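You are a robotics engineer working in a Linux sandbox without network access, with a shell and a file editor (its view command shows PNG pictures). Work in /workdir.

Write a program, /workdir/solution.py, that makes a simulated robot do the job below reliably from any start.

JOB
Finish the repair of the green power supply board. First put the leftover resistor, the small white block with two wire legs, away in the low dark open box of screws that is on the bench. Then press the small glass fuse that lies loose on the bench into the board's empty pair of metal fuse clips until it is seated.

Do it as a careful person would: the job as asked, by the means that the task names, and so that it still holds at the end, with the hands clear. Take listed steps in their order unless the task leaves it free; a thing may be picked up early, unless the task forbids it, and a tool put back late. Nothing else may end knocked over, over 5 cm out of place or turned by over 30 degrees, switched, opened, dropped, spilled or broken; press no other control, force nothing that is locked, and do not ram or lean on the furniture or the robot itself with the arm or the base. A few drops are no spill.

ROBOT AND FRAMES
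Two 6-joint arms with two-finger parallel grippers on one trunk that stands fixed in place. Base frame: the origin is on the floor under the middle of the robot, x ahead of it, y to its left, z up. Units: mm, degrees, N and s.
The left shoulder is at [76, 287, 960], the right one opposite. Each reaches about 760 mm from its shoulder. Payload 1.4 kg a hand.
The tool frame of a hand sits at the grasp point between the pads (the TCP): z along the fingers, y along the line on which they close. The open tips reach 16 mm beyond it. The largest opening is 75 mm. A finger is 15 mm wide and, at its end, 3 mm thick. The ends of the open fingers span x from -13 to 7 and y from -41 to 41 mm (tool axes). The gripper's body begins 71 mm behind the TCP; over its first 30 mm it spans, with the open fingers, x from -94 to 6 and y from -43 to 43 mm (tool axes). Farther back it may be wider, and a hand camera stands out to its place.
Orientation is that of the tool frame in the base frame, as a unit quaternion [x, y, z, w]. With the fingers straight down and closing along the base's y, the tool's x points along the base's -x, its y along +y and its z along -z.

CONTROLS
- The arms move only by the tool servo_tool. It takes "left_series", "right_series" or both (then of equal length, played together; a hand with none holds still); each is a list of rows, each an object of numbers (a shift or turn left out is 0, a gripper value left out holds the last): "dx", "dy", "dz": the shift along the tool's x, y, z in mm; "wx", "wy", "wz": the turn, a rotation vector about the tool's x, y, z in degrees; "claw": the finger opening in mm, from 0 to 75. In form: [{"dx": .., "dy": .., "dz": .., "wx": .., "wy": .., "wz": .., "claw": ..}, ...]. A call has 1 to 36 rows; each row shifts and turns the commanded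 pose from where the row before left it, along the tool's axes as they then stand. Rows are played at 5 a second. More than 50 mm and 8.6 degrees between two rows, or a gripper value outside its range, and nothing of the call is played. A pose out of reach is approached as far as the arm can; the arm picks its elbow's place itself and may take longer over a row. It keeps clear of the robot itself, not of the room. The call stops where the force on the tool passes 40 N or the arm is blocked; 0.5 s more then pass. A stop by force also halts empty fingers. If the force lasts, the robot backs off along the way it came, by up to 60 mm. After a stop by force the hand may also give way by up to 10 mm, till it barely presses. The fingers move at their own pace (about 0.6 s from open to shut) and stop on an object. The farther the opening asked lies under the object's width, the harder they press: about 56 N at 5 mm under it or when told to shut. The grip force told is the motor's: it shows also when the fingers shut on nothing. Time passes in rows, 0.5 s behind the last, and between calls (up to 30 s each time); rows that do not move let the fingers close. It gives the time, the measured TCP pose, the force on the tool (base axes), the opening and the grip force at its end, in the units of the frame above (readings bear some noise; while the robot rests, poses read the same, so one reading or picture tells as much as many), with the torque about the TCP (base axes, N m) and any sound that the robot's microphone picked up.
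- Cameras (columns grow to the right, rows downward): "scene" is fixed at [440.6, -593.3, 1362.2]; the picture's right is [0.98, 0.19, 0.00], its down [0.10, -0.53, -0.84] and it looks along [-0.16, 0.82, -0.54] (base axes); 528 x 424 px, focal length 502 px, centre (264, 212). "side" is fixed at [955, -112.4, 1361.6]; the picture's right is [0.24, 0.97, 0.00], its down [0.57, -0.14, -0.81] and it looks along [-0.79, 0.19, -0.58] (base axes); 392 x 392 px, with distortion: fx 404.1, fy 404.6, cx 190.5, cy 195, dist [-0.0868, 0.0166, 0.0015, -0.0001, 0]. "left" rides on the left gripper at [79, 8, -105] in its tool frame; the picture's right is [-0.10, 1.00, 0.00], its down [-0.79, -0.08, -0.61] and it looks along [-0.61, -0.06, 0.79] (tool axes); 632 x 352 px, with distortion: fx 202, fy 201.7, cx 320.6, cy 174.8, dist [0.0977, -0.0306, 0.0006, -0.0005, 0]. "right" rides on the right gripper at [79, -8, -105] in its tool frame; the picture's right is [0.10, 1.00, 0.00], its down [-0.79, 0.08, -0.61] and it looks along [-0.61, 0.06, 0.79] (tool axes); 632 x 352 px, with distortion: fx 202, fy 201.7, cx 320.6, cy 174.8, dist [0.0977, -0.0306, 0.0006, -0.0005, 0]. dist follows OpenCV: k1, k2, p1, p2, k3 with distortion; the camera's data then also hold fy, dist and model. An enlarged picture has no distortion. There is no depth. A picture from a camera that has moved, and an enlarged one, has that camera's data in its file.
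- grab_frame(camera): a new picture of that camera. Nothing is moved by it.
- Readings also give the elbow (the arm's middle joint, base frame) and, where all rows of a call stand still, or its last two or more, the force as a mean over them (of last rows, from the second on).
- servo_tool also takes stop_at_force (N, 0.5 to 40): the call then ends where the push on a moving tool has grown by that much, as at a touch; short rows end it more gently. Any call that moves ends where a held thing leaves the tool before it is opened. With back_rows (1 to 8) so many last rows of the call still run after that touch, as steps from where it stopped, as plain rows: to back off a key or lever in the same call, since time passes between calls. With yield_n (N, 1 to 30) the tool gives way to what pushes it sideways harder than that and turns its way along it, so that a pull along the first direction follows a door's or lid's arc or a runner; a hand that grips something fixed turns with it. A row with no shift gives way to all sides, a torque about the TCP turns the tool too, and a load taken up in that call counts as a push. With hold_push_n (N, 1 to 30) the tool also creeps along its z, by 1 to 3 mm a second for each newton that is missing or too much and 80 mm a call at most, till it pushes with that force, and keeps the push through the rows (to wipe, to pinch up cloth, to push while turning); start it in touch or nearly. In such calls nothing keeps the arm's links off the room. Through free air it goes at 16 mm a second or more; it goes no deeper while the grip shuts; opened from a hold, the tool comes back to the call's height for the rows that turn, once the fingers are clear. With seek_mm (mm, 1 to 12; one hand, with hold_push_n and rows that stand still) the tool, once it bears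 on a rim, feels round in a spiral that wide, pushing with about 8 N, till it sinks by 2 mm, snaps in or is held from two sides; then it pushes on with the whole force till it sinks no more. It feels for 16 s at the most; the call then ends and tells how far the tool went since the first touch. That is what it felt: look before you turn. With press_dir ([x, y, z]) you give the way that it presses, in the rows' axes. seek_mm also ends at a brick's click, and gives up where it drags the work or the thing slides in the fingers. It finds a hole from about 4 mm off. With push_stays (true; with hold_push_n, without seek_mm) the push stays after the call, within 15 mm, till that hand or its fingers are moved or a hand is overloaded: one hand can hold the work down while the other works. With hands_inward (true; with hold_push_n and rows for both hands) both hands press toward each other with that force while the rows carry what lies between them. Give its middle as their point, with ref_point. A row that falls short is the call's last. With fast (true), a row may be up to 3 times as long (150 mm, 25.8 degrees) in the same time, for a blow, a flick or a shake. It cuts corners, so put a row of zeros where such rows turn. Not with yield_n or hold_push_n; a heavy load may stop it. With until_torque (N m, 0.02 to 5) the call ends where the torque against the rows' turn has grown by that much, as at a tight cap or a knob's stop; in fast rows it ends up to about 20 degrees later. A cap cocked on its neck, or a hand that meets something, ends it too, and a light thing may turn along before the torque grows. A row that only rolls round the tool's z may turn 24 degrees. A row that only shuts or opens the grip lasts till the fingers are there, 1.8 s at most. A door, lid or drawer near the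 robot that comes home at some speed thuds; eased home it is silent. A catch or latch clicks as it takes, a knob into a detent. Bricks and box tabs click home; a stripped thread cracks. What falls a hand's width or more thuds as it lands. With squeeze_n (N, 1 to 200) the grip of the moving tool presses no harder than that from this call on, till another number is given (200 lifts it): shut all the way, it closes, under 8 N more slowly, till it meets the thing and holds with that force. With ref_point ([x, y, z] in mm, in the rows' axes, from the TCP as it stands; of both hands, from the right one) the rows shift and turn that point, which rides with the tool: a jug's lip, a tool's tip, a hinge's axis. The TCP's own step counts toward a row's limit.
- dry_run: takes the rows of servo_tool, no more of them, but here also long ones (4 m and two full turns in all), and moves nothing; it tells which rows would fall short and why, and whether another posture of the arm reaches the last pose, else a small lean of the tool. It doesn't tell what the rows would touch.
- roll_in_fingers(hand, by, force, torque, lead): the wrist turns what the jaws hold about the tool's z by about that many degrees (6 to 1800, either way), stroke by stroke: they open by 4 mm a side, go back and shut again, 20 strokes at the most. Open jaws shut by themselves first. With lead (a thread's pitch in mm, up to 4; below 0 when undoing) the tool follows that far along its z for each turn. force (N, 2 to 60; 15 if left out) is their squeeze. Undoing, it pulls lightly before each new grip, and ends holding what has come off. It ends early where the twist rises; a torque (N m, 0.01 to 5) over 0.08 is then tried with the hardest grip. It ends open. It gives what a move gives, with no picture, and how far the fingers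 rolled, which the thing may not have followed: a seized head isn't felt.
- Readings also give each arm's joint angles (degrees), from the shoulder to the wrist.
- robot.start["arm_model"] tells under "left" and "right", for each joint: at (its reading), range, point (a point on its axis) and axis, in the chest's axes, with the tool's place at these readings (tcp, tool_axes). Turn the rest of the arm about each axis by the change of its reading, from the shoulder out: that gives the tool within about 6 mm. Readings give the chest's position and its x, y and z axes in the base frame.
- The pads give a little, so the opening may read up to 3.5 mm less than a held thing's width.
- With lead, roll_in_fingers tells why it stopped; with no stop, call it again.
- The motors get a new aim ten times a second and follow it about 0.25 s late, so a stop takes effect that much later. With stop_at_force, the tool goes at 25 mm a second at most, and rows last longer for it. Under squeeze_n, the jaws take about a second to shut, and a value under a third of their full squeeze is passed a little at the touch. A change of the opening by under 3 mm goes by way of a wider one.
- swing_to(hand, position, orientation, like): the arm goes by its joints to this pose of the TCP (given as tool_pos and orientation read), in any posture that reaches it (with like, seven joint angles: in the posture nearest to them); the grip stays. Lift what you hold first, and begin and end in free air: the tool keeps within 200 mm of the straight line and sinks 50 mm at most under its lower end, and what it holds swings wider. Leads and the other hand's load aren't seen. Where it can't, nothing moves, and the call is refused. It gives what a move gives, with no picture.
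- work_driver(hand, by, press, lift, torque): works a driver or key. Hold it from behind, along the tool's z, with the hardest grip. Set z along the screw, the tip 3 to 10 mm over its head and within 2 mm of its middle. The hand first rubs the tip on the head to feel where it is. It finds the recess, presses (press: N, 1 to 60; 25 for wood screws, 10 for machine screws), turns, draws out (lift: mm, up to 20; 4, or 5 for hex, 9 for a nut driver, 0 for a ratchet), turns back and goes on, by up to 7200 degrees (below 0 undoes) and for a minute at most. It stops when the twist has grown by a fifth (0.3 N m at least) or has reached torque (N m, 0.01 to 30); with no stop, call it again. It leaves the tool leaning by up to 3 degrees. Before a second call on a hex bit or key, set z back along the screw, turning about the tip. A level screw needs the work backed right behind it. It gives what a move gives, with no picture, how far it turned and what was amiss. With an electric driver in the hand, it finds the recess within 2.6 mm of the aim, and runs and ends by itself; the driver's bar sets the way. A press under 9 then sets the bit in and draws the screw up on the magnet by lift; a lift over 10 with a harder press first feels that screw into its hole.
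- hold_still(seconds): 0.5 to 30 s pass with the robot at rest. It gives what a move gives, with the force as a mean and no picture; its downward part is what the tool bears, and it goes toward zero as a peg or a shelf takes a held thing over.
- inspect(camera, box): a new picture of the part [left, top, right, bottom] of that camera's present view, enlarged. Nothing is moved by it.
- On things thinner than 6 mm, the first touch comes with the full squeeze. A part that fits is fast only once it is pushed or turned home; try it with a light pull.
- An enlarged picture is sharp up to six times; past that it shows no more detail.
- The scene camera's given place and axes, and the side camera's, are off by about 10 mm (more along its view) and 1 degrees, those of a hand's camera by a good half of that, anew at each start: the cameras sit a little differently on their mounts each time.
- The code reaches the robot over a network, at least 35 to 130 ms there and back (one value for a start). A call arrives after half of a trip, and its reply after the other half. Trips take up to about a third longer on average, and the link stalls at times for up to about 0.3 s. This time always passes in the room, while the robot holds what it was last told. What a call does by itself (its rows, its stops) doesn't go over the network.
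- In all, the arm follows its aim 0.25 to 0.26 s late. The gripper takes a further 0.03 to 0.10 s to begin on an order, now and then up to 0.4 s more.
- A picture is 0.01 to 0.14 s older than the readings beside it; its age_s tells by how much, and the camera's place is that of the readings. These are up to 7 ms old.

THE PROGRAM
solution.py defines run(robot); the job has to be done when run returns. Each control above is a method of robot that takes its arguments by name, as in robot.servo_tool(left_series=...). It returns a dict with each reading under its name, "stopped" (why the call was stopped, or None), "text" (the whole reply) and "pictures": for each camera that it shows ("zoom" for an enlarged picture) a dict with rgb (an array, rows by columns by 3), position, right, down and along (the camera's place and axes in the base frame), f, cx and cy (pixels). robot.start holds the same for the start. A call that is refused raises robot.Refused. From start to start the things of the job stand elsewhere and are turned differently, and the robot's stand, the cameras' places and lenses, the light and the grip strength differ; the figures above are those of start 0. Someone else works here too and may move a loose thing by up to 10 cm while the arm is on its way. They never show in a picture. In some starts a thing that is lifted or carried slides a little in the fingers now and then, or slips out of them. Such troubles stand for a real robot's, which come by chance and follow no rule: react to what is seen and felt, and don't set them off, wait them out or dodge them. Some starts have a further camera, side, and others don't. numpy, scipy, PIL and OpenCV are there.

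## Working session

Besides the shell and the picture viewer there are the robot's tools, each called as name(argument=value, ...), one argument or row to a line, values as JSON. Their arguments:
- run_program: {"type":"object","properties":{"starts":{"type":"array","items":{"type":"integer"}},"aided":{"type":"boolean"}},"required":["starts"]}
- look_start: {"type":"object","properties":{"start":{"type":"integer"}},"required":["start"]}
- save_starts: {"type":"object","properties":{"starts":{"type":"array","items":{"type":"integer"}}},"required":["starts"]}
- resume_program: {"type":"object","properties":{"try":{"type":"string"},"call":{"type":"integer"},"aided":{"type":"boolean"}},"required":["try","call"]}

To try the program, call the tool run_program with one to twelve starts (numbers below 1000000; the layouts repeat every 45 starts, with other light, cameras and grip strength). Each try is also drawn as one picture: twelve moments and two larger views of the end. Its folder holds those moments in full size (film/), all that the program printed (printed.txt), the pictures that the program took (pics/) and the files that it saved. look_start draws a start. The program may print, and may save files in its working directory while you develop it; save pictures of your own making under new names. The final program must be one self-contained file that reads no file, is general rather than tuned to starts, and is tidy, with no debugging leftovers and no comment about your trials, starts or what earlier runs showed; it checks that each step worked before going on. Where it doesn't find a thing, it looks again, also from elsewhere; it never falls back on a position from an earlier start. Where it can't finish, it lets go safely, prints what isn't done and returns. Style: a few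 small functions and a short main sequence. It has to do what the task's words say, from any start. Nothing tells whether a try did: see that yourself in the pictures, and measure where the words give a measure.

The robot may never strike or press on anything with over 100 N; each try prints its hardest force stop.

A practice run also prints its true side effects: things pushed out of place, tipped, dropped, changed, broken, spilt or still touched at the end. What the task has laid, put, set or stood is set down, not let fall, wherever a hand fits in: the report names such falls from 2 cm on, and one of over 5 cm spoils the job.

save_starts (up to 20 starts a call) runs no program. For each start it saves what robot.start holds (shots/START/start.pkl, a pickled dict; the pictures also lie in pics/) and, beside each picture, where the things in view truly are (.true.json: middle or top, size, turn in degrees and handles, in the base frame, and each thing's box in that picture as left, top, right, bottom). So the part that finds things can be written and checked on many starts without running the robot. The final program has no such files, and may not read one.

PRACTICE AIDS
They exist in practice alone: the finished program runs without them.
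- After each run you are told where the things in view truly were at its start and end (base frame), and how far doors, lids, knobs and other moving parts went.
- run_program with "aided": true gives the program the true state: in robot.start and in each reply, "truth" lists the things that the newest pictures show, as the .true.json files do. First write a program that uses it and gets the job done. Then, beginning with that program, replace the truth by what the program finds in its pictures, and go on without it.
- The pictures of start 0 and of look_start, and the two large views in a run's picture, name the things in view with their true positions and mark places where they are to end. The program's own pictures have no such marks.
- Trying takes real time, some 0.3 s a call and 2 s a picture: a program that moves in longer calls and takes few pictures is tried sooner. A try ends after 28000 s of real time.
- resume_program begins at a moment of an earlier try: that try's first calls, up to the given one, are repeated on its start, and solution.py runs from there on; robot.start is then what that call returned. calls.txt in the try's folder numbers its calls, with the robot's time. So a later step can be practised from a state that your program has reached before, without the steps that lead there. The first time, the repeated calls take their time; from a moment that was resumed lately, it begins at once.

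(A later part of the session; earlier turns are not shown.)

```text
go [327.  90. 899.] err [ -3.4   0.7 -10.1] [ 0.65  0.97 -0.42] F [ 1.7 -0.3 -1.7] w 26.0 q [ 38.  18.   0. 103.  50.  92.  10.] None t 7.9
go [446. 220. 906.] err [ 3.3 -2.5  8.8] [-0.02 -0.9   0.06] F [-1.  -0.8 -0.7] w 8.0 q [ 12.  24.   0.  89.  52.  84. -22.] None t 10.1
go [ 250.  400. 1000.] err [ 6.   3.1 -4.2] [-0.46  0.23 -0.34] F [3.4 0.6 1.7] w 8.0 q [-23.  -2.   0. 103.  79.  90. -24.] None t 12.8
go [ 390. -230.  898.] err [-1.  -1.5  1.7] [-0.51 -0.42  0.13] F [-4.3 -0.7 -0.3] w 75.0 q [ 14.  16.   0. 104.  58.  81. -75.] None t 16.1
go [ 390. -230.  841.] err [4.3 3.5 1.9] [ 0.59 -0.46  0.37] F [-3.6 -0.2  1. ] w 25.9 q [ 10.  22.   0. 110.  50.  99.  99.] None t 21.7
go [ 390. -230.  898.] err [-2.5 -3.6 -6.8] [-0.67  0.64 -0.76] F [ 5.1  0.1 -0.1] w 25.9 q [ 14.  17.   0. 104.  57.  81. -75.] None t 27.0
go [ 464.27 -122.51  895.  ] err [ 0.03 -0.39  7.5 ] [ 0.78 -0.39  0.65] F [-8.7 -4.3 -2.1] w 5.6 q [ 24.  36.   0.  74.  59. 100.  45.] None t 30.8

start 5: the program ran to its end; ended at 32 s after 21 calls; force stops 0; side effects: none; picture: runs/010_start5/film.png
truly, at the start (base frame, mm): power resistor middle [366.0, 280.0, 784.0], turned 81.0 degrees; box of wood screws middle [506.0, 357.0, 806.0], turned -170.0 degrees; power supply board middle [454.0, 4.0, 813.0], turned -18.0 degrees; fan rotor middle [456.0, 10.0, 797.0], turned to -0.0 degrees (shut 0.0, open 360.0); board wire middle [522.0, -79.0, 792.0]; board wire middle [529.0, -72.0, 792.0]; left bench drawer middle [531.0, 385.0, 666.0], slid to 0.0 (shut 0.0, open 300.0)
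truly, at the end (base frame, mm): power resistor middle [366.0, 280.0, 784.0], turned 81.0 degrees; box of wood screws middle [506.0, 357.0, 806.0], turned -170.0 degrees; power supply board middle [454.0, 4.0, 813.0], turned -18.0 degrees; fan rotor middle [456.0, 10.0, 797.0], turned to -0.0 degrees (shut 0.0, open 360.0); board wire middle [522.0, -79.0, 792.0]; board wire middle [529.0, -72.0, 792.0]; glass fuse middle [440.0, -130.0, 783.0], turned -90.0 degrees; air gun hose middle [727.0, -56.0, 811.0]; iron cord middle [752.0, -161.0, 788.0]; right bench drawer middle [531.0, -325.0, 666.0], slid to 0.0 (shut 0.0, open 300.0); air heat knob middle [816.0, 86.0, 848.0], turned to 0.0 degrees (shut 0.0, open 270.0); air flow knob middle [834.0, 39.0, 848.0], turned to 135.0 degrees (shut 0.0, open 270.0); air switch middle [836.0, 61.0, 809.0], turned to -12.0 degrees (shut -12.0, open 12.0); charging plug middle [719.0, -348.0, 784.0], turned -165.0 degrees; iron switch middle [850.0, 24.0, 809.0], turned to -12.0 degrees (shut -12.0, open 12.0); left bench drawer middle [531.0, 385.0, 666.0], slid to 0.0 (shut 0.0, open 300.0)
truly, parts that move: fan rotor turns from 0 (shut) to 360 (open) degrees: -0 at the start, -0 to -0 on the way, -0 at the end; left bench drawer slides from 0 (shut) to 300 (open) mm: 0 at the start, 0 to 0 on the way, 0 at the end; air heat knob turns from 0 (shut) to 270 (open) degrees: 0 at the start, 0 to 0 on the way, 0 at the end; right bench drawer slides from 0 (shut) to 300 (open) mm: 0 at the start, 0 to 0 on the way, 0 at the end; air flow knob turns from 0 (shut) to 270 (open) degrees: 135 at the start, 135 to 135 on the way, 135 at the end; iron heat knob turns from 0 (shut) to 270 (open) degrees: 0 at the start, 0 to 0 on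 the way, 0 at the end; air switch turns from -12 (shut) to 12 (open) degrees: -12 at the start, -12 to -12 on the way, -12 at the end; iron switch turns from -12 (shut) to 12 (open) degrees: -12 at the start, -12 to -12 on the way, -12 at the end
go [ 280.  200. 1040.] err [ 0.  -1.2  1.5] [-0.31  0.76 -0.19] F [ 2.5 -0.6  3. ] w 75.0 q [ 28. -16.   0. 105.  70. 100.  25.] None t 1.4
go [ 280. -170. 1040.] err [-0.2  1.9 -0.4] [-0.02  0.51  0.11] F [0.1 2.4 2.2] w 75.0 q [ 35. -13.   0. 103.  70. 104.  32.] None t 2.9
go [366. 280. 899.] err [2.7 0.9 1.9] [ 0.56 -1.27 -0.22] F [1.1 0.3 1.8] w 75.0 q [  1.   9.   0. 112.  56. 100.  82.] None t 6.2
go [366. 280. 842.] err [ 0.7  1.6 -0.2] [-0.09 -0.19  0.11] F [-1.2  0.9  1.5] w 26.2 q [  1.  15.   0. 119.  44. 100.  82.] None t 8.2
go [366. 280. 899.] err [-4.   0.5 -5.8] [0.04 1.43 0.09] F [-4.5  0.9 -1.9] w 26.2 q [  1.  11.   0. 112.  58. 100.  82.] None t 9.4
go [506. 357. 906.] err [ 0.9 -2.2  7.3] [ 0.1  -0.93  0.42] F [-8.7 -1.5 -2.2] w 8.6 q [-7. 36.  0. 72. 56. 91.  3.] None t 12.2
go [ 250.  400. 1000.] err [ 5.1  3.6 -2.8] [-0.23  0.57 -0.11] F [5.6 0.5 2. ] w 8.6 q [-23.  -2.   0. 103.  80.  90. -24.] None t 15.0
go [ 440. -130.  898.] err [-0.8 -2.2  4.6] [-0.31 -0.85  0.56] F [1.  0.1 0.4] w 75.0 q [ 22.  32.   0.  80.  71. 100. 112.] None t 18.2
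go [ 440. -130.  841.] err [ 4.9 -0.1  1. ] [ 0.06 -0.36 -1.41] F [ 2.1 -0.3  1.1] w 26.5 q [ 26.  38.   0.  85.  52.  81. -63.] None t 23.9
go [ 440. -130.  898.] err [ -5.8   1.  -11.4] [0.1  1.88 1.06] F [ 0.8  0.4 -1.8] w 26.5 q [ 22.  35.   0.  80.  71.  99. 112.] None t 29.3
go [453.52 -44.74 895.  ] err [ 3.08 -2.16 11.  ] [ 0.42 -1.14 -0.62] F [-6.  -4.  -1.8] w 4.8 q [ 33.  43.   0.  61.  65. 102.  50.] None t 32.1

start 7: the program ran to its end; ended at 20 s after 21 calls; force stops 0; side effects: none; picture: runs/010_start7/film.png
truly, at the start (base frame, mm): power resistor middle [325.0, 159.0, 784.0], turned -170.0 degrees; box of wood screws middle [365.0, 267.0, 806.0], turned 169.0 degrees; power supply board middle [475.0, -9.0, 813.0], turned 112.0 degrees; fan rotor middle [469.0, -11.0, 797.0], turned to -0.0 degrees (shut 0.0, open 360.0); board wire middle [485.0, 97.0, 792.0]; board wire middle [494.0, 96.0, 792.0]; left bench drawer middle [481.0, 335.0, 666.0], slid to 0.0 (shut 0.0, open 300.0)
truly, at the end (base frame, mm): power resistor middle [325.0, 159.0, 784.0], turned -170.0 degrees; box of wood screws middle [365.0, 267.0, 806.0], turned 169.0 degrees; power supply board middle [475.0, -9.0, 813.0], turned 112.0 degrees; fan rotor middle [469.0, -11.0, 797.0], turned to -0.0 degrees (shut 0.0, open 360.0); board wire middle [494.0, 96.0, 792.0]; board wire middle [485.0, 97.0, 792.0]; air gun hose middle [677.0, -106.0, 811.0]; air heat knob middle [766.0, 36.0, 848.0], turned to 0.0 degrees (shut 0.0, open 270.0); air flow knob middle [784.0, -11.0, 848.0], turned to 135.0 degrees (shut 0.0, open 270.0); iron cord middle [702.0, -211.0, 788.0]; test probe middle [841.0, 133.0, 787.0], turned 11.0 degrees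; hot air gun middle [900.0, -87.0, 896.0], turned 21.0 degrees; rework station middle [909.0, 7.0, 859.0], turned -70.0 degrees; red test lead middle [699.0, 344.0, 783.0]; alcohol spray bottle trigger middle [849.0, -200.0, 960.0], turned to -0.0 degrees (shut 0.0, open 20.0); left bench drawer middle [481.0, 335.0, 666.0], slid to 0.0 (shut 0.0, open 300.0)
truly, parts that move: fan rotor turns from 0 (shut) to 360 (open) degrees: -0 at the start, -0 to -0 on the way, -0 at the end; left bench drawer slides from 0 (shut) to 300 (open) mm: 0 at the start, 0 to 0 on the way, 0 at the end; right bench drawer slides from 0 (shut) to 300 (open) mm: 0 at the start, 0 to 0 on the way, 0 at the end; air flow knob turns from 0 (shut) to 270 (open) degrees: 135 at the start, 135 to 135 on the way, 135 at the end; air heat knob turns from 0 (shut) to 270 (open) degrees: 0 at the start, 0 to 0 on the way, 0 at the end; alcohol spray bottle trigger turns from 0 (shut) to 20 (open) degrees: -0 at the start, -0 to -0 on the way, -0 at the end
go [ 280.  200. 1040.] err [-0.7  0.5  0.1] [ 0.02  0.76 -0.11] F [0.  1.2 0. ] w 75.0 q [ 28. -16.   0. 105.  70. 101.  25.] None t 1.4
go [ 280. -170. 1040.] err [-0.5  2.1  0. ] [ 0.3   0.4  -0.29] F [0.4 2.6 3.5] w 75.0 q [ 35. -13.   0. 103.  70. 104.  32.] None t 2.8
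go [325. 159. 899.] err [ 3.6 -0.9  4.2] [-0.04 -1.53 -0.11] F [ 0.5 -0.1  2.6] w 75.0 q [ 27.   8.   0. 112.  50.  97.  36.] None t 4.7
go [325. 159. 842.] err [-0.3 -1.4 -0.4] [0.12 0.34 0.14] F [-0.1  0.7  1.5] w 26.4 q [ 27.  15.   0. 120.  38.  96.  36.] None t 6.4
go [325. 159. 899.] err [-3.   1.6 -6.6] [0.42 0.82 0.18] F [-1.7  2.1 -1.8] w 26.4 q [ 26.  10.   0. 114.  50.  96.  36.] None t 7.5
go [365. 267. 906.] err [1.9 1.  1.8] [-0.31  0.02  0.19] F [ 1.  -0.3  0.5] w 8.8 q [  6.   6.   0. 114.  45.  88.  -5.] None t 9.0
go [ 250.  400. 1000.] err [-0.3 -1.8 -4.6] [-0.8   0.11 -0.11] F [ 1.5 -1.1 -2.5] w 8.8 q [-23.  -4.   0. 105.  79.  89. -23.] None t 10.8
go [ 390. -180.  898.] err [-0.6 -2.5  2.3] [-0.51 -0.58  0.11] F [-6.3 -2.5 -0.8] w 75.0 q [ 22.  19.   0. 100.  57.  81. -68.] None t 14.2
go [ 390. -180.  841.] err [4.2 1.5 3.3] [ 0.3  -0.75  0.18] F [-1.2 -0.4  1.8] w 26.0 q [ 22.  24.   0. 106.  45.  81. -68.] None t 15.9
go [ 390. -180.  898.] err [-3.1 -1.  -9.6] [-0.51  1.35  0.36] F [-0.5  0.2 -2. ] w 26.0 q [ 22.  21.   0. 100.  57.  81. -68.] None t 17.0
go [512.64  21.96 895.  ] err [ 5.56 -2.36 11.3 ] [ 0.51 -0.97 -1.04] F [-7.7 -4.4 -1.2] w 6.0 q [ 34.  64.   0.  24.  75.  73. -73.] None t 19.6

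start 8: the program ran to its end; ended at 44 s after 21 calls; force stops 0; side effects: none; picture: runs/010_start8/film.png
truly, at the start (base frame, mm): power resistor middle [439.0, 238.0, 784.0], turned 77.0 degrees; box of wood screws middle [549.0, 280.0, 806.0], turned 64.0 degrees; power supply board middle [549.0, -18.0, 813.0], turned -89.0 degrees; board wire middle [493.0, -110.0, 792.0]; board wire middle [502.0, -114.0, 792.0]; fan rotor middle [555.0, -18.0, 797.0], turned to -0.0 degrees (shut 0.0, open 360.0)
truly, at the end (base frame, mm): power resistor middle [439.0, 238.0, 784.0], turned 77.0 degrees; box of wood screws middle [549.0, 280.0, 806.0], turned 64.0 degrees; power supply board middle [549.0, -18.0, 813.0], turned -89.0 degrees; board wire middle [493.0, -110.0, 792.0]; board wire middle [502.0, -114.0, 792.0]; fan rotor middle [555.0, -18.0, 797.0], turned to -0.0 degrees (shut 0.0, open 360.0); glass fuse middle [490.0, -130.0, 783.0], turned -90.0 degrees; air gun hose middle [777.0, -56.0, 811.0]; iron cord middle [802.0, -161.0, 788.0]; right bench drawer middle [581.0, -325.0, 666.0], slid to 0.0 (shut 0.0, open 300.0); air heat knob middle [866.0, 86.0, 848.0], turned to 0.0 degrees (shut 0.0, open 270.0); air flow knob middle [884.0, 39.0, 848.0], turned to 135.0 degrees (shut 0.0, open 270.0); iron heat knob middle [901.0, -8.0, 848.0], turned to 0.0 degrees (shut 0.0, open 270.0); air switch middle [886.0, 61.0, 809.0], turned to -12.0 degrees (shut -12.0, open 12.0); iron switch middle [900.0, 24.0, 809.0], turned to -12.0 degrees (shut -12.0, open 12.0)
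truly, parts that move: fan rotor turns from 0 (shut) to 360 (open) degrees: -0 at the start, -0 to -0 on the way, -0 at the end; left bench drawer slides from 0 (shut) to 300 (open) mm: 0 at the start, 0 to 0 on the way, 0 at the end; air flow knob turns from 0 (shut) to 270 (open) degrees: 135 at the start, 135 to 135 on the way, 135 at the end; right bench drawer slides from 0 (shut) to 300 (open) mm: 0 at the start, 0 to 0 on the way, 0 at the end; iron heat knob turns from 0 (shut) to 270 (open) degrees: 0 at the start, 0 to 0 on the way, 0 at the end; air heat knob turns from 0 (shut) to 270 (open) degrees: 0 at the start, 0 to 0 on the way, 0 at the end; air switch turns from -12 (shut) to 12 (open) degrees: -12 at the start, -12 to -12 on the way, -12 at the end; iron switch turns from -12 (shut) to 12 (open) degrees: -12 at the start, -12 to -12 on the way, -12 at the end
go [ 280.  200. 1040.] err [-1.4  3.3  5.2] [-0.04  0.51 -0.36] F [ 3.9 -0.8  3.8] w 75.0 q [ 27. -17.   0. 104.  70. 101.  24.] None t 2.4
go [ 280. -170. 1040.] err [-0.3  2.2 -0.9] [-0.09  0.63 -0.14] F [2.3 3.7 3.3] w 75.0 q [ 35. -13.   0. 103.  70. 104.  32.] None t 3.8
go [439. 238. 899.] err [-0.2  0.2 -1.8] [ 0.41 -0.42  0.4 ] F [-6.1  0.5 -1.2] w 75.0 q [ 12.  26.   0.  90.  64.  80. -91.] None t 7.7
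go [439. 238. 842.] err [ 2.1 -4.5  1. ] [-0.56 -0.37 -0.66] F [ 4.2 -0.4  0.3] w 25.6 q [  8.  30.   0.  97.  52. 100.  84.] None t 13.5
go [439. 238. 899.] err [-0.2  3.7 -9.7] [0.74 1.07 0.92] F [-4.   1.8 -2.1] w 25.6 q [ 11.  28.   0.  90.  64.  80. -91.] None t 19.1
go [549. 280. 906.] err [ 3.2 -6.1 10.7] [-0.72 -1.3  -0.82] F [ 7.3 -1.7  2.1] w 9.2 q [  3.  53.   0.  42.  78. 103.  65.] None t 24.5
go [ 250.  400. 1000.] err [1.5 1.8 2.8] [0.69 0.46 0.8 ] F [4.8 0.6 3.2] w 9.2 q [-23.  -3.   0. 102.  81.  91. -22.] None t 27.5
go [ 490. -130.  898.] err [ 1.3 -0.6  5.3] [ 0.23 -1.31  0.05] F [-10.5  -3.5  -1.2] w 75.0 q [ 23.  45.   0.  59.  71.  81. -67.] None t 30.7
go [ 490. -130.  841.] err [0.7 1.7 2. ] [0.34 0.28 0.38] F [-6.2 -2.1  0.3] w 25.8 q [ 20.  48.   0.  67.  69.  99. 110.] None t 36.5
go [ 490. -130.  898.] err [ 0.3 -4.7 -9. ] [-0.92  0.88 -0.74] F [8.5 3.3 0.6] w 25.8 q [ 23.  47.   0.  58.  72.  81. -66.] None t 42.0
go [502.76 -33.41 895.  ] err [1.34 2.31 9.  ] [ 0.6  -1.19  0.6 ] F [-10.4  -7.3  -2.6] w 5.6 q [ 31.  59.   0.  33.  76.  76. -59.] None t 43.7

start 9: the program ran to its end; ended at 41 s after 21 calls; force stops 0; side effects: none; picture: runs/010_start9/film.png
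truly, at the start (base frame, mm): power resistor middle [517.0, 134.0, 784.0], turned -108.0 degrees; box of wood screws middle [557.0, 250.0, 806.0], turned 56.0 degrees; power supply board middle [459.0, -2.0, 813.0], turned -94.0 degrees; board wire middle [396.0, -88.0, 789.0]; board wire middle [403.0, -93.0, 791.0]; fan rotor middle [465.0, -2.0, 797.0], turned to -0.0 degrees (shut 0.0, open 360.0)
truly, at the end (base frame, mm): power resistor middle [517.0, 134.0, 784.0], turned -108.0 degrees; box of wood screws middle [557.0, 250.0, 806.0], turned 56.0 degrees; power supply board middle [459.0, -2.0, 813.0], turned -94.0 degrees; fan rotor middle [465.0, -2.0, 797.0], turned to -0.0 degrees (shut 0.0, open 360.0); board wire middle [396.0, -88.0, 789.0]; board wire middle [403.0, -93.0, 791.0]; air gun hose middle [777.0, -106.0, 811.0]; iron cord middle [802.0, -211.0, 788.0]; left bench drawer middle [581.0, 335.0, 666.0], slid to 0.0 (shut 0.0, open 300.0)
truly, parts that move: fan rotor turns from 0 (shut) to 360 (open) degrees: -0 at the start, -0 to -0 on the way, -0 at the end; left bench drawer slides from 0 (shut) to 300 (open) mm: 0 at the start, 0 to 0 on the way, 0 at the end; air heat knob turns from 0 (shut) to 270 (open) degrees: 0 at the start, 0 to 0 on the way, 0 at the end; right bench drawer slides from 0 (shut) to 300 (open) mm: 0 at the start, 0 to 0 on the way, 0 at the end
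go [ 280.  200. 1040.] err [0.9 1.  0.4] [-0.02  0.18  0.11] F [ 3.7 -0.2  3.3] w 75.0 q [ 27. -17.   0. 105.  69. 101.  25.] None t 1.4
go [ 280. -170. 1040.] err [-1.7  2.5  0.4] [ 0.14  0.04 -0.09] F [1.5 3.3 3.6] w 75.0 q [ 35. -13.   0. 103.  70. 104.  33.] None t 3.0
go [517. 134. 899.] err [-3.1 -0.7  4. ] [ 0.2  -0.64 -0.22] F [-10.8   3.6  -2.8] w 75.0 q [ 19.  52.   0.  46.  81. 100.  90.] None t 5.9
go [517. 134. 842.] err [3.9 2.2 1.5] [ 0.04 -0.15  0.53] F [0.5 0.6 0.8] w 25.5 q [ 21.  55.   0.  53.  70.  80. -86.] None t 11.5
go [517. 134. 899.] err [ -2.7  -3.5 -10.3] [-0.48  1.18 -0.99] F [12.1 -4.3  1. ] w 25.5 q [18. 55.  0. 44. 81. 99. 89.] None t 16.8
go [557. 250. 906.] err [-1.   0.3  0.4] [-0.05  0.    0.6 ] F [11.9 -0.8  2. ] w 9.2 q [  6.  53.   0.  43.  75. 104.  61.] None t 18.5
go [ 250.  400. 1000.] err [2.9 3.9 3.8] [ 0.46 -0.8   0.34] F [5.3 0.7 2.7] w 9.2 q [-24.  -4.   0. 102.  80.  90. -23.] None t 21.6
go [ 490. -180.  898.] err [-1.4 -1.1  2. ] [-0.39 -0.28  0.51] F [-11.2  -1.3  -3. ] w 75.0 q [ 14.  40.   0.  67.  75. 100. 104.] None t 24.9
go [ 490. -180.  841.] err [ 5.7 -1.6  4.9] [ 0.31 -0.33 -0.84] F [-0.2 -0.6  2.5] w 26.0 q [ 17.  44.   0.  73.  59.  80. -72.] None t 30.4
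go [ 490. -180.  898.] err [ -4.1   1.  -12.6] [-0.22  1.54  0.92] F [-2.6 -0.9 -1.7] w 26.0 q [ 14.  42.   0.  67.  74. 100. 103.] None t 35.7
go [411.59 -13.32 895.  ] err [ 2.51 -1.48 -1.3 ] [-0.54 -0.47 -0.97] F [-2.  -1.2 -1.1] w 5.8 q [ 39.  40.   0.  69.  60.  80. -45.] None t 41.1

start 11: the program ran to its end; ended at 24 s after 21 calls; force stops 0; side effects: none; picture: runs/010_start11/film.png
truly, at the start (base frame, mm): power resistor middle [373.0, 214.0, 784.0], turned -70.0 degrees; box of wood screws middle [443.0, 247.0, 806.0], turned -90.0 degrees; power supply board middle [371.0, 5.0, 813.0], turned -54.0 degrees; board wire middle [378.0, -102.0, 792.0]; board wire middle [387.0, -100.0, 792.0]; fan rotor middle [376.0, 9.0, 797.0], turned to -0.0 degrees (shut 0.0, open 360.0); glass fuse middle [390.0, -180.0, 783.0], turned -90.0 degrees; left bench drawer middle [481.0, 335.0, 666.0], slid to 0.0 (shut 0.0, open 300.0)
truly, at the end (base frame, mm): power resistor middle [373.0, 214.0, 784.0], turned -70.0 degrees; box of wood screws middle [519.0, 248.0, 806.0], turned -90.0 degrees; power supply board middle [371.0, 5.0, 813.0], turned -54.0 degrees; fan rotor middle [376.0, 9.0, 797.0], turned to -0.0 degrees (shut 0.0, open 360.0); board wire middle [378.0, -102.0, 792.0]; board wire middle [387.0, -100.0, 792.0]; glass fuse middle [390.0, -180.0, 783.0], turned -90.0 degrees; air gun hose middle [677.0, -106.0, 811.0]; iron cord middle [702.0, -211.0, 788.0]; left bench drawer middle [481.0, 335.0, 666.0], slid to 0.0 (shut 0.0, open 300.0); right bench drawer middle [481.0, -375.0, 666.0], slid to 0.0 (shut 0.0, open 300.0)
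truly, parts that move: fan rotor turns from 0 (shut) to 360 (open) degrees: -0 at the start, -0 to -0 on the way, -0 at the end; left bench drawer slides from 0 (shut) to 300 (open) mm: 0 at the start, 0 to 0 on the way, 0 at the end; air heat knob turns from 0 (shut) to 270 (open) degrees: 0 at the start, 0 to 0 on the way, 0 at the end; air flow knob turns from 0 (shut) to 270 (open) degrees: 135 at the start, 135 to 135 on the way, 135 at the end; right bench drawer slides from 0 (shut) to 300 (open) mm: 0 at the start, 0 to 0 on the way, 0 at the end
go [ 280.  200. 1040.] err [-0.1 -0.2  0.3] [-0.58  0.51 -0.01] F [3.4 0.  2.9] w 75.0 q [ 27. -17.   0. 106.  69. 100.  25.] None t 1.4
go [ 280. -170. 1040.] err [0.1 2.3 1.1] [ 0.02  0.4  -0.11] F [0.4 3.3 3. ] w 75.0 q [ 35. -13.   0. 102.  70. 104.  32.] None t 2.8
go [373. 214. 899.] err [-0.1  1.6  3.5] [ 0.55 -0.9   0.32] F [-0.9 -0.8  1.2] w 75.0 q [ 18.  13.   0. 106.  54.  83. -52.] None t 5.7
go [373. 214. 842.] err [ 3.7 -1.2  1.7] [ 0.33 -0.73  0.01] F [-2.7  0.5  2.5] w 26.4 q [ 18.  19.   0. 114.  41.  82. -52.] None t 7.0
go [373. 214. 899.] err [-3.2  1.9 -8.6] [ 0.11  1.62 -0.15] F [-0.4 -0.2 -2. ] w 26.4 q [ 17.  16.   0. 106.  54.  82. -53.] None t 8.2
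go [443. 247. 906.] err [ 0.9 -2.9  6.6] [-0.86 -0.73 -0.67] F [-8.7  2.  -1.7] w 8.6 q [  8.  26.   0.  86.  69. 104.  98.] None t 13.1
go [ 250.  400. 1000.] err [ 2.5  0.6 -0.7] [0.69 0.34 0.57] F [5.4 1.8 3.4] w 8.6 q [-23.  -3.   0. 103.  80.  91. -22.] None t 16.2
go [ 390. -180.  898.] err [-0.8 -3.   2.1] [-0.26 -0.81  0.01] F [-2.9 -0.4  0.4] w 75.0 q [ 22.  18.   0. 100.  57.  81. -68.] None t 19.6
go [ 390. -180.  841.] err [3.4 0.8 3.5] [ 0.31 -0.57 -0.05] F [0.1 0.2 1.6] w 26.0 q [ 22.  24.   0. 106.  46.  81. -68.] None t 21.0
go [ 390. -180.  898.] err [ -2.8  -1.2 -11.2] [-0.59  1.45  0.13] F [-1.3  0.6 -1.5] w 26.0 q [ 22.  21.   0. 100.  57.  81. -68.] None t 22.1
go [341.96 -34.14 895.  ] err [ 1.94 -1.06  8.3 ] [ 0.34 -0.71 -0.32] F [-1.5 -2.2  0.9] w 5.9 q [ 43.  26.   0.  89.  62.  75. -82.] None t 23.9

start 25: the program ran to its end; ended at 25 s after 21 calls; force stops 0; side effects: none; picture: runs/010_start25/film.png
truly, at the start (base frame, mm): power resistor middle [389.0, -21.0, 784.0], turned -53.0 degrees; box of wood screws middle [492.0, 240.0, 806.0], turned 57.0 degrees; power supply board middle [556.0, -58.0, 813.0], turned 92.0 degrees; fan rotor middle [550.0, -58.0, 797.0], turned to 0.0 degrees (shut 0.0, open 360.0); board wire middle [603.0, 38.0, 792.0]; board wire middle [611.0, 34.0, 792.0]
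truly, at the end (base frame, mm): power resistor middle [389.0, -21.0, 784.0], turned -53.0 degrees; box of wood screws middle [492.0, 240.0, 806.0], turned 57.0 degrees; power supply board middle [556.0, -58.0, 813.0], turned 92.0 degrees; fan rotor middle [550.0, -58.0, 797.0], turned to 0.0 degrees (shut 0.0, open 360.0); board wire middle [611.0, 34.0, 792.0]; board wire middle [603.0, 38.0, 792.0]; air gun hose middle [727.0, -156.0, 811.0]; air heat knob middle [816.0, -14.0, 848.0], turned to 0.0 degrees (shut 0.0, open 270.0); air flow knob middle [834.0, -61.0, 848.0], turned to 135.0 degrees (shut 0.0, open 270.0); air switch middle [836.0, -39.0, 809.0], turned to -12.0 degrees (shut -12.0, open 12.0); iron switch middle [850.0, -76.0, 809.0], turned to -12.0 degrees (shut -12.0, open 12.0); iron cord middle [752.0, -261.0, 788.0]; test probe middle [891.0, 83.0, 787.0], turned 11.0 degrees; rework station middle [959.0, -43.0, 859.0], turned -70.0 degrees; alcohol spray bottle trigger middle [899.0, -250.0, 960.0], turned to -0.0 degrees (shut 0.0, open 20.0); red test lead middle [749.0, 294.0, 783.0]
truly, parts that move: fan rotor turns from 0 (shut) to 360 (open) degrees: 0 at the start, 0 to 0 on the way, 0 at the end; left bench drawer slides from 0 (shut) to 300 (open) mm: 0 at the start, 0 to 0 on the way, 0 at the end; air heat knob turns from 0 (shut) to 270 (open) degrees: 0 at the start, 0 to 0 on the way, 0 at the end; right bench drawer slides from 0 (shut) to 300 (open) mm: 0 at the start, 0 to 0 on the way, 0 at the end; alcohol spray bottle trigger turns from 0 (shut) to 20 (open) degrees: -0 at the start, -0 to -0 on the way, -0 at the end; air flow knob turns from 0 (shut) to 270 (open) degrees: 135 at the start, 135 to 135 on the way,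 135 at the end; air switch turns from -12 (shut) to 12 (open) degrees: -12 at the start, -12 to -12 on the way, -12 at the end; iron switch turns from -12 (shut) to 12 (open) degrees: -12 at the start, -12 to -12 on the way, -12 at the end
go [ 280.  200. 1040.] err [-0.7 -1.5  0.2] [-0.14  0.29  0.09] F [ 0.4 -2.6  3.5] w 75.1 q [ 28. -17.   0. 106.  69. 101.  26.] None t 1.4
go [ 280. -170. 1040.] err [ 0.3  0.  -0.1] [0.09 0.4  0.14] F [4.3 0.1 2.7] w 75.1 q [ 34. -13.   0. 103.  70. 103.  32.] None t 2.8
go [389. -21. 899.] err [1.9 4.7 1.1] [ 0.28 -0.63  0.39] F [-5.1  4.8 -1.2] w 75.1 q [44. 45.  0. 60. 66. 89. -8.] None t 5.6
go [389. -21. 842.] err [ 2.8 -2.4  4.8] [-0.23 -0.39  0.19] F [-3.   3.   2.1] w 26.1 q [45. 48.  0. 67. 55. 89. -8.] None t 6.8
go [389. -21. 899.] err [ -2.8   2.9 -16.9] [1.16 1.35 0.09] F [-5.4  5.5 -2.8] w 26.1 q [44. 47.  0. 60. 65. 88. -8.] None t 7.9
go [492. 240. 906.] err [ 3.5 -6.1  2.3] [-1.25 -0.1  -1.34] F [ 5.9 -0.6  0.3] w 9.9 q [  8.  37.   0.  71.  65. 102.  63.] None t 11.4
go [ 250.  400. 1000.] err [-0.8 -0.7  2.9] [ 0.69 -0.57  0.8 ] F [4.1 2.3 2. ] w 9.9 q [-23.  -5.   0. 104.  80.  90. -22.] None t 14.3
go [ 440. -230.  898.] err [-1.3 -0.9  3.6] [-0.3  -0.87  0.32] F [-6.4 -0.8 -0.9] w 75.1 q [  8.  26.   0.  90.  65. 100.  98.] None t 17.4
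go [ 440. -230.  841.] err [3.8 0.8 3.2] [-0.15 -0.42 -0.13] F [-1.4  0.1  1.9] w 26.4 q [  8.  31.   0.  96.  55. 100.  99.] None t 18.7
go [ 440. -230.  898.] err [ -3.1  -0.4 -11.1] [-0.31  1.71  0.01] F [ 4.5  1.3 -2. ] w 26.4 q [  8.  28.   0.  89.  66. 100.  98.] None t 19.7
go [601.96 -41.79 895.  ] err [ 2.94 -4.21 12.6 ] [ 0.75 -1.   -1.13] F [-10.5  -4.6  -1.2] w 4.9 q [ 23.  65.   0.  25.  62.  68. -61.] None t 25.3

start 31: the program ran to its end; ended at 36 s after 21 calls; force stops 0; side effects: none; picture: runs/010_start31/film.png
truly, at the start (base frame, mm): power resistor middle [376.0, -40.0, 784.0], turned 87.0 degrees; box of wood screws middle [576.0, 75.0, 806.0], turned 39.0 degrees; power supply board middle [488.0, -107.0, 814.0], turned -73.0 degrees; fan rotor middle [494.0, -106.0, 797.0], turned to -0.0 degrees (shut 0.0, open 360.0); board wire middle [519.0, -173.0, 792.0]; board wire middle [520.0, -174.0, 791.0]
truly, at the end (base frame, mm): power resistor middle [376.0, -40.0, 784.0], turned 87.0 degrees; box of wood screws middle [576.0, 75.0, 806.0], turned 39.0 degrees; power supply board middle [488.0, -107.0, 814.0], turned -73.0 degrees; fan rotor middle [494.0, -106.0, 797.0], turned to -0.0 degrees (shut 0.0, open 360.0); board wire middle [519.0, -173.0, 792.0]; board wire middle [520.0, -174.0, 791.0]; glass fuse middle [440.0, -230.0, 783.0], turned -90.0 degrees; air gun hose middle [727.0, -156.0, 811.0]; iron cord middle [752.0, -261.0, 788.0]; right bench drawer middle [531.0, -425.0, 666.0], slid to 0.0 (shut 0.0, open 300.0); air heat knob middle [816.0, -14.0, 848.0], turned to 0.0 degrees (shut 0.0, open 270.0); air flow knob middle [834.0, -61.0, 848.0], turned to 135.0 degrees (shut 0.0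, open 270.0); iron heat knob middle [851.0, -108.0, 848.0], turned to 0.0 degrees (shut 0.0, open 270.0); air switch middle [836.0, -39.0, 809.0], turned to -12.0 degrees (shut -12.0, open 12.0); iron switch middle [850.0, -76.0, 809.0], turned to -12.0 degrees (shut -12.0, open 12.0); left bench drawer middle [531.0, 285.0, 666.0], slid to 0.0 (shut 0.0, open 300.0)
truly, parts that move: fan rotor turns from 0 (shut) to 360 (open) degrees: -0 at the start, -0 to -0 on the way, -0 at the end; left bench drawer slides from 0 (shut) to 300 (open) mm: 0 at the start, 0 to 0 on the way, 0 at the end; air heat knob turns from 0 (shut) to 270 (open) degrees: 0 at the start, 0 to 0 on the way, 0 at the end; right bench drawer slides from 0 (shut) to 300 (open) mm: 0 at the start, 0 to 0 on the way, 0 at the end; air flow knob turns from 0 (shut) to 270 (open) degrees: 135 at the start, 135 to 135 on the way, 135 at the end; iron heat knob turns from 0 (shut) to 270 (open) degrees: 0 at the start, 0 to 0 on the way, 0 at the end; air switch turns from -12 (shut) to 12 (open) degrees: -12 at the start, -12 to -12 on the way, -12 at the end; iron switch turns from -12 (shut) to 12 (open) degrees: -12 at the start, -12 to -12 on the way, -12 at the end
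go [ 280.  200. 1040.] err [-1.1 -1.6  0.3] [-0.25  0.65  0.06] F [ 2.5 -2.6  2.2] w 75.0 q [ 28. -17.   0. 105.  70. 101.  26.] None t 1.6
go [ 280. -170. 1040.] err [0.4 0.7 1.3] [-0.02  0.51  0.11] F [3.1 1.3 3.4] w 75.0 q [ 34. -13.   0. 102.  70. 104.  32.] None t 3.0
go [376. -40. 899.] err [1.4 6.2 2.9] [ 0.49 -0.64  0.53] F [-3.3  4.2 -0.4] w 75.0 q [ 48.  46.   0.  58.  69.  84. -44.] None t 6.2
go [376. -40. 842.] err [ 3.9 -4.1  3.9] [-0.49 -0.66 -0.03] F [ 4.4 -3.8  3. ] w 26.3 q [ 48.  49.   0.  65.  59.  83. -44.] None t 7.4
go [376. -40. 899.] err [ -2.1   3.1 -16.8] [ 1.1  1.  -0.1] F [-2.   2.1 -2.1] w 26.3 q [ 48.  48.   0.  58.  68.  83. -44.] None t 8.5
go [576.  75. 906.] err [-0.9 -5.5 14.3] [-1.08 -0.49 -1.06] F [-9.3  4.7 -0.4] w 8.6 q [ 26.  62.   0.  25.  71. 108.  59.] None t 12.6
go [ 250.  400. 1000.] err [ 0.8 -2.7 -3.6] [0.46 0.11 0.8 ] F [5.4 1.7 2.4] w 8.6 q [-22.  -4.   0. 105.  79.  90. -22.] None t 16.7
go [ 440. -230.  898.] err [-3.4 -2.   2. ] [-0.43 -0.29 -0.43] F [-1.6  0.4  0.4] w 75.0 q [ 13.  26.   0.  90.  62.  81. -77.] None t 20.0
go [ 440. -230.  841.] err [5.5 3.  2.4] [ 0.59 -0.75  0.72] F [-2.9 -0.6  1.4] w 26.2 q [ 8. 31.  0. 96. 54. 99. 98.] None t 25.6
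go [ 440. -230.  898.] err [ -2.8  -3.6 -10.7] [-0.51  1.48 -1.09] F [-3.5 -0.9 -2.6] w 26.2 q [ 12.  28.   0.  89.  62.  80. -77.] None t 30.9
go [ 447.8  -134.56  896.  ] err [-0.1   1.36  9.8 ] [ 0.68 -1.02  0.71] F [-8.2 -3.9 -0.6] w 4.3 q [ 23.  34.   0.  76.  70. 105.  96.] None t 35.9
```

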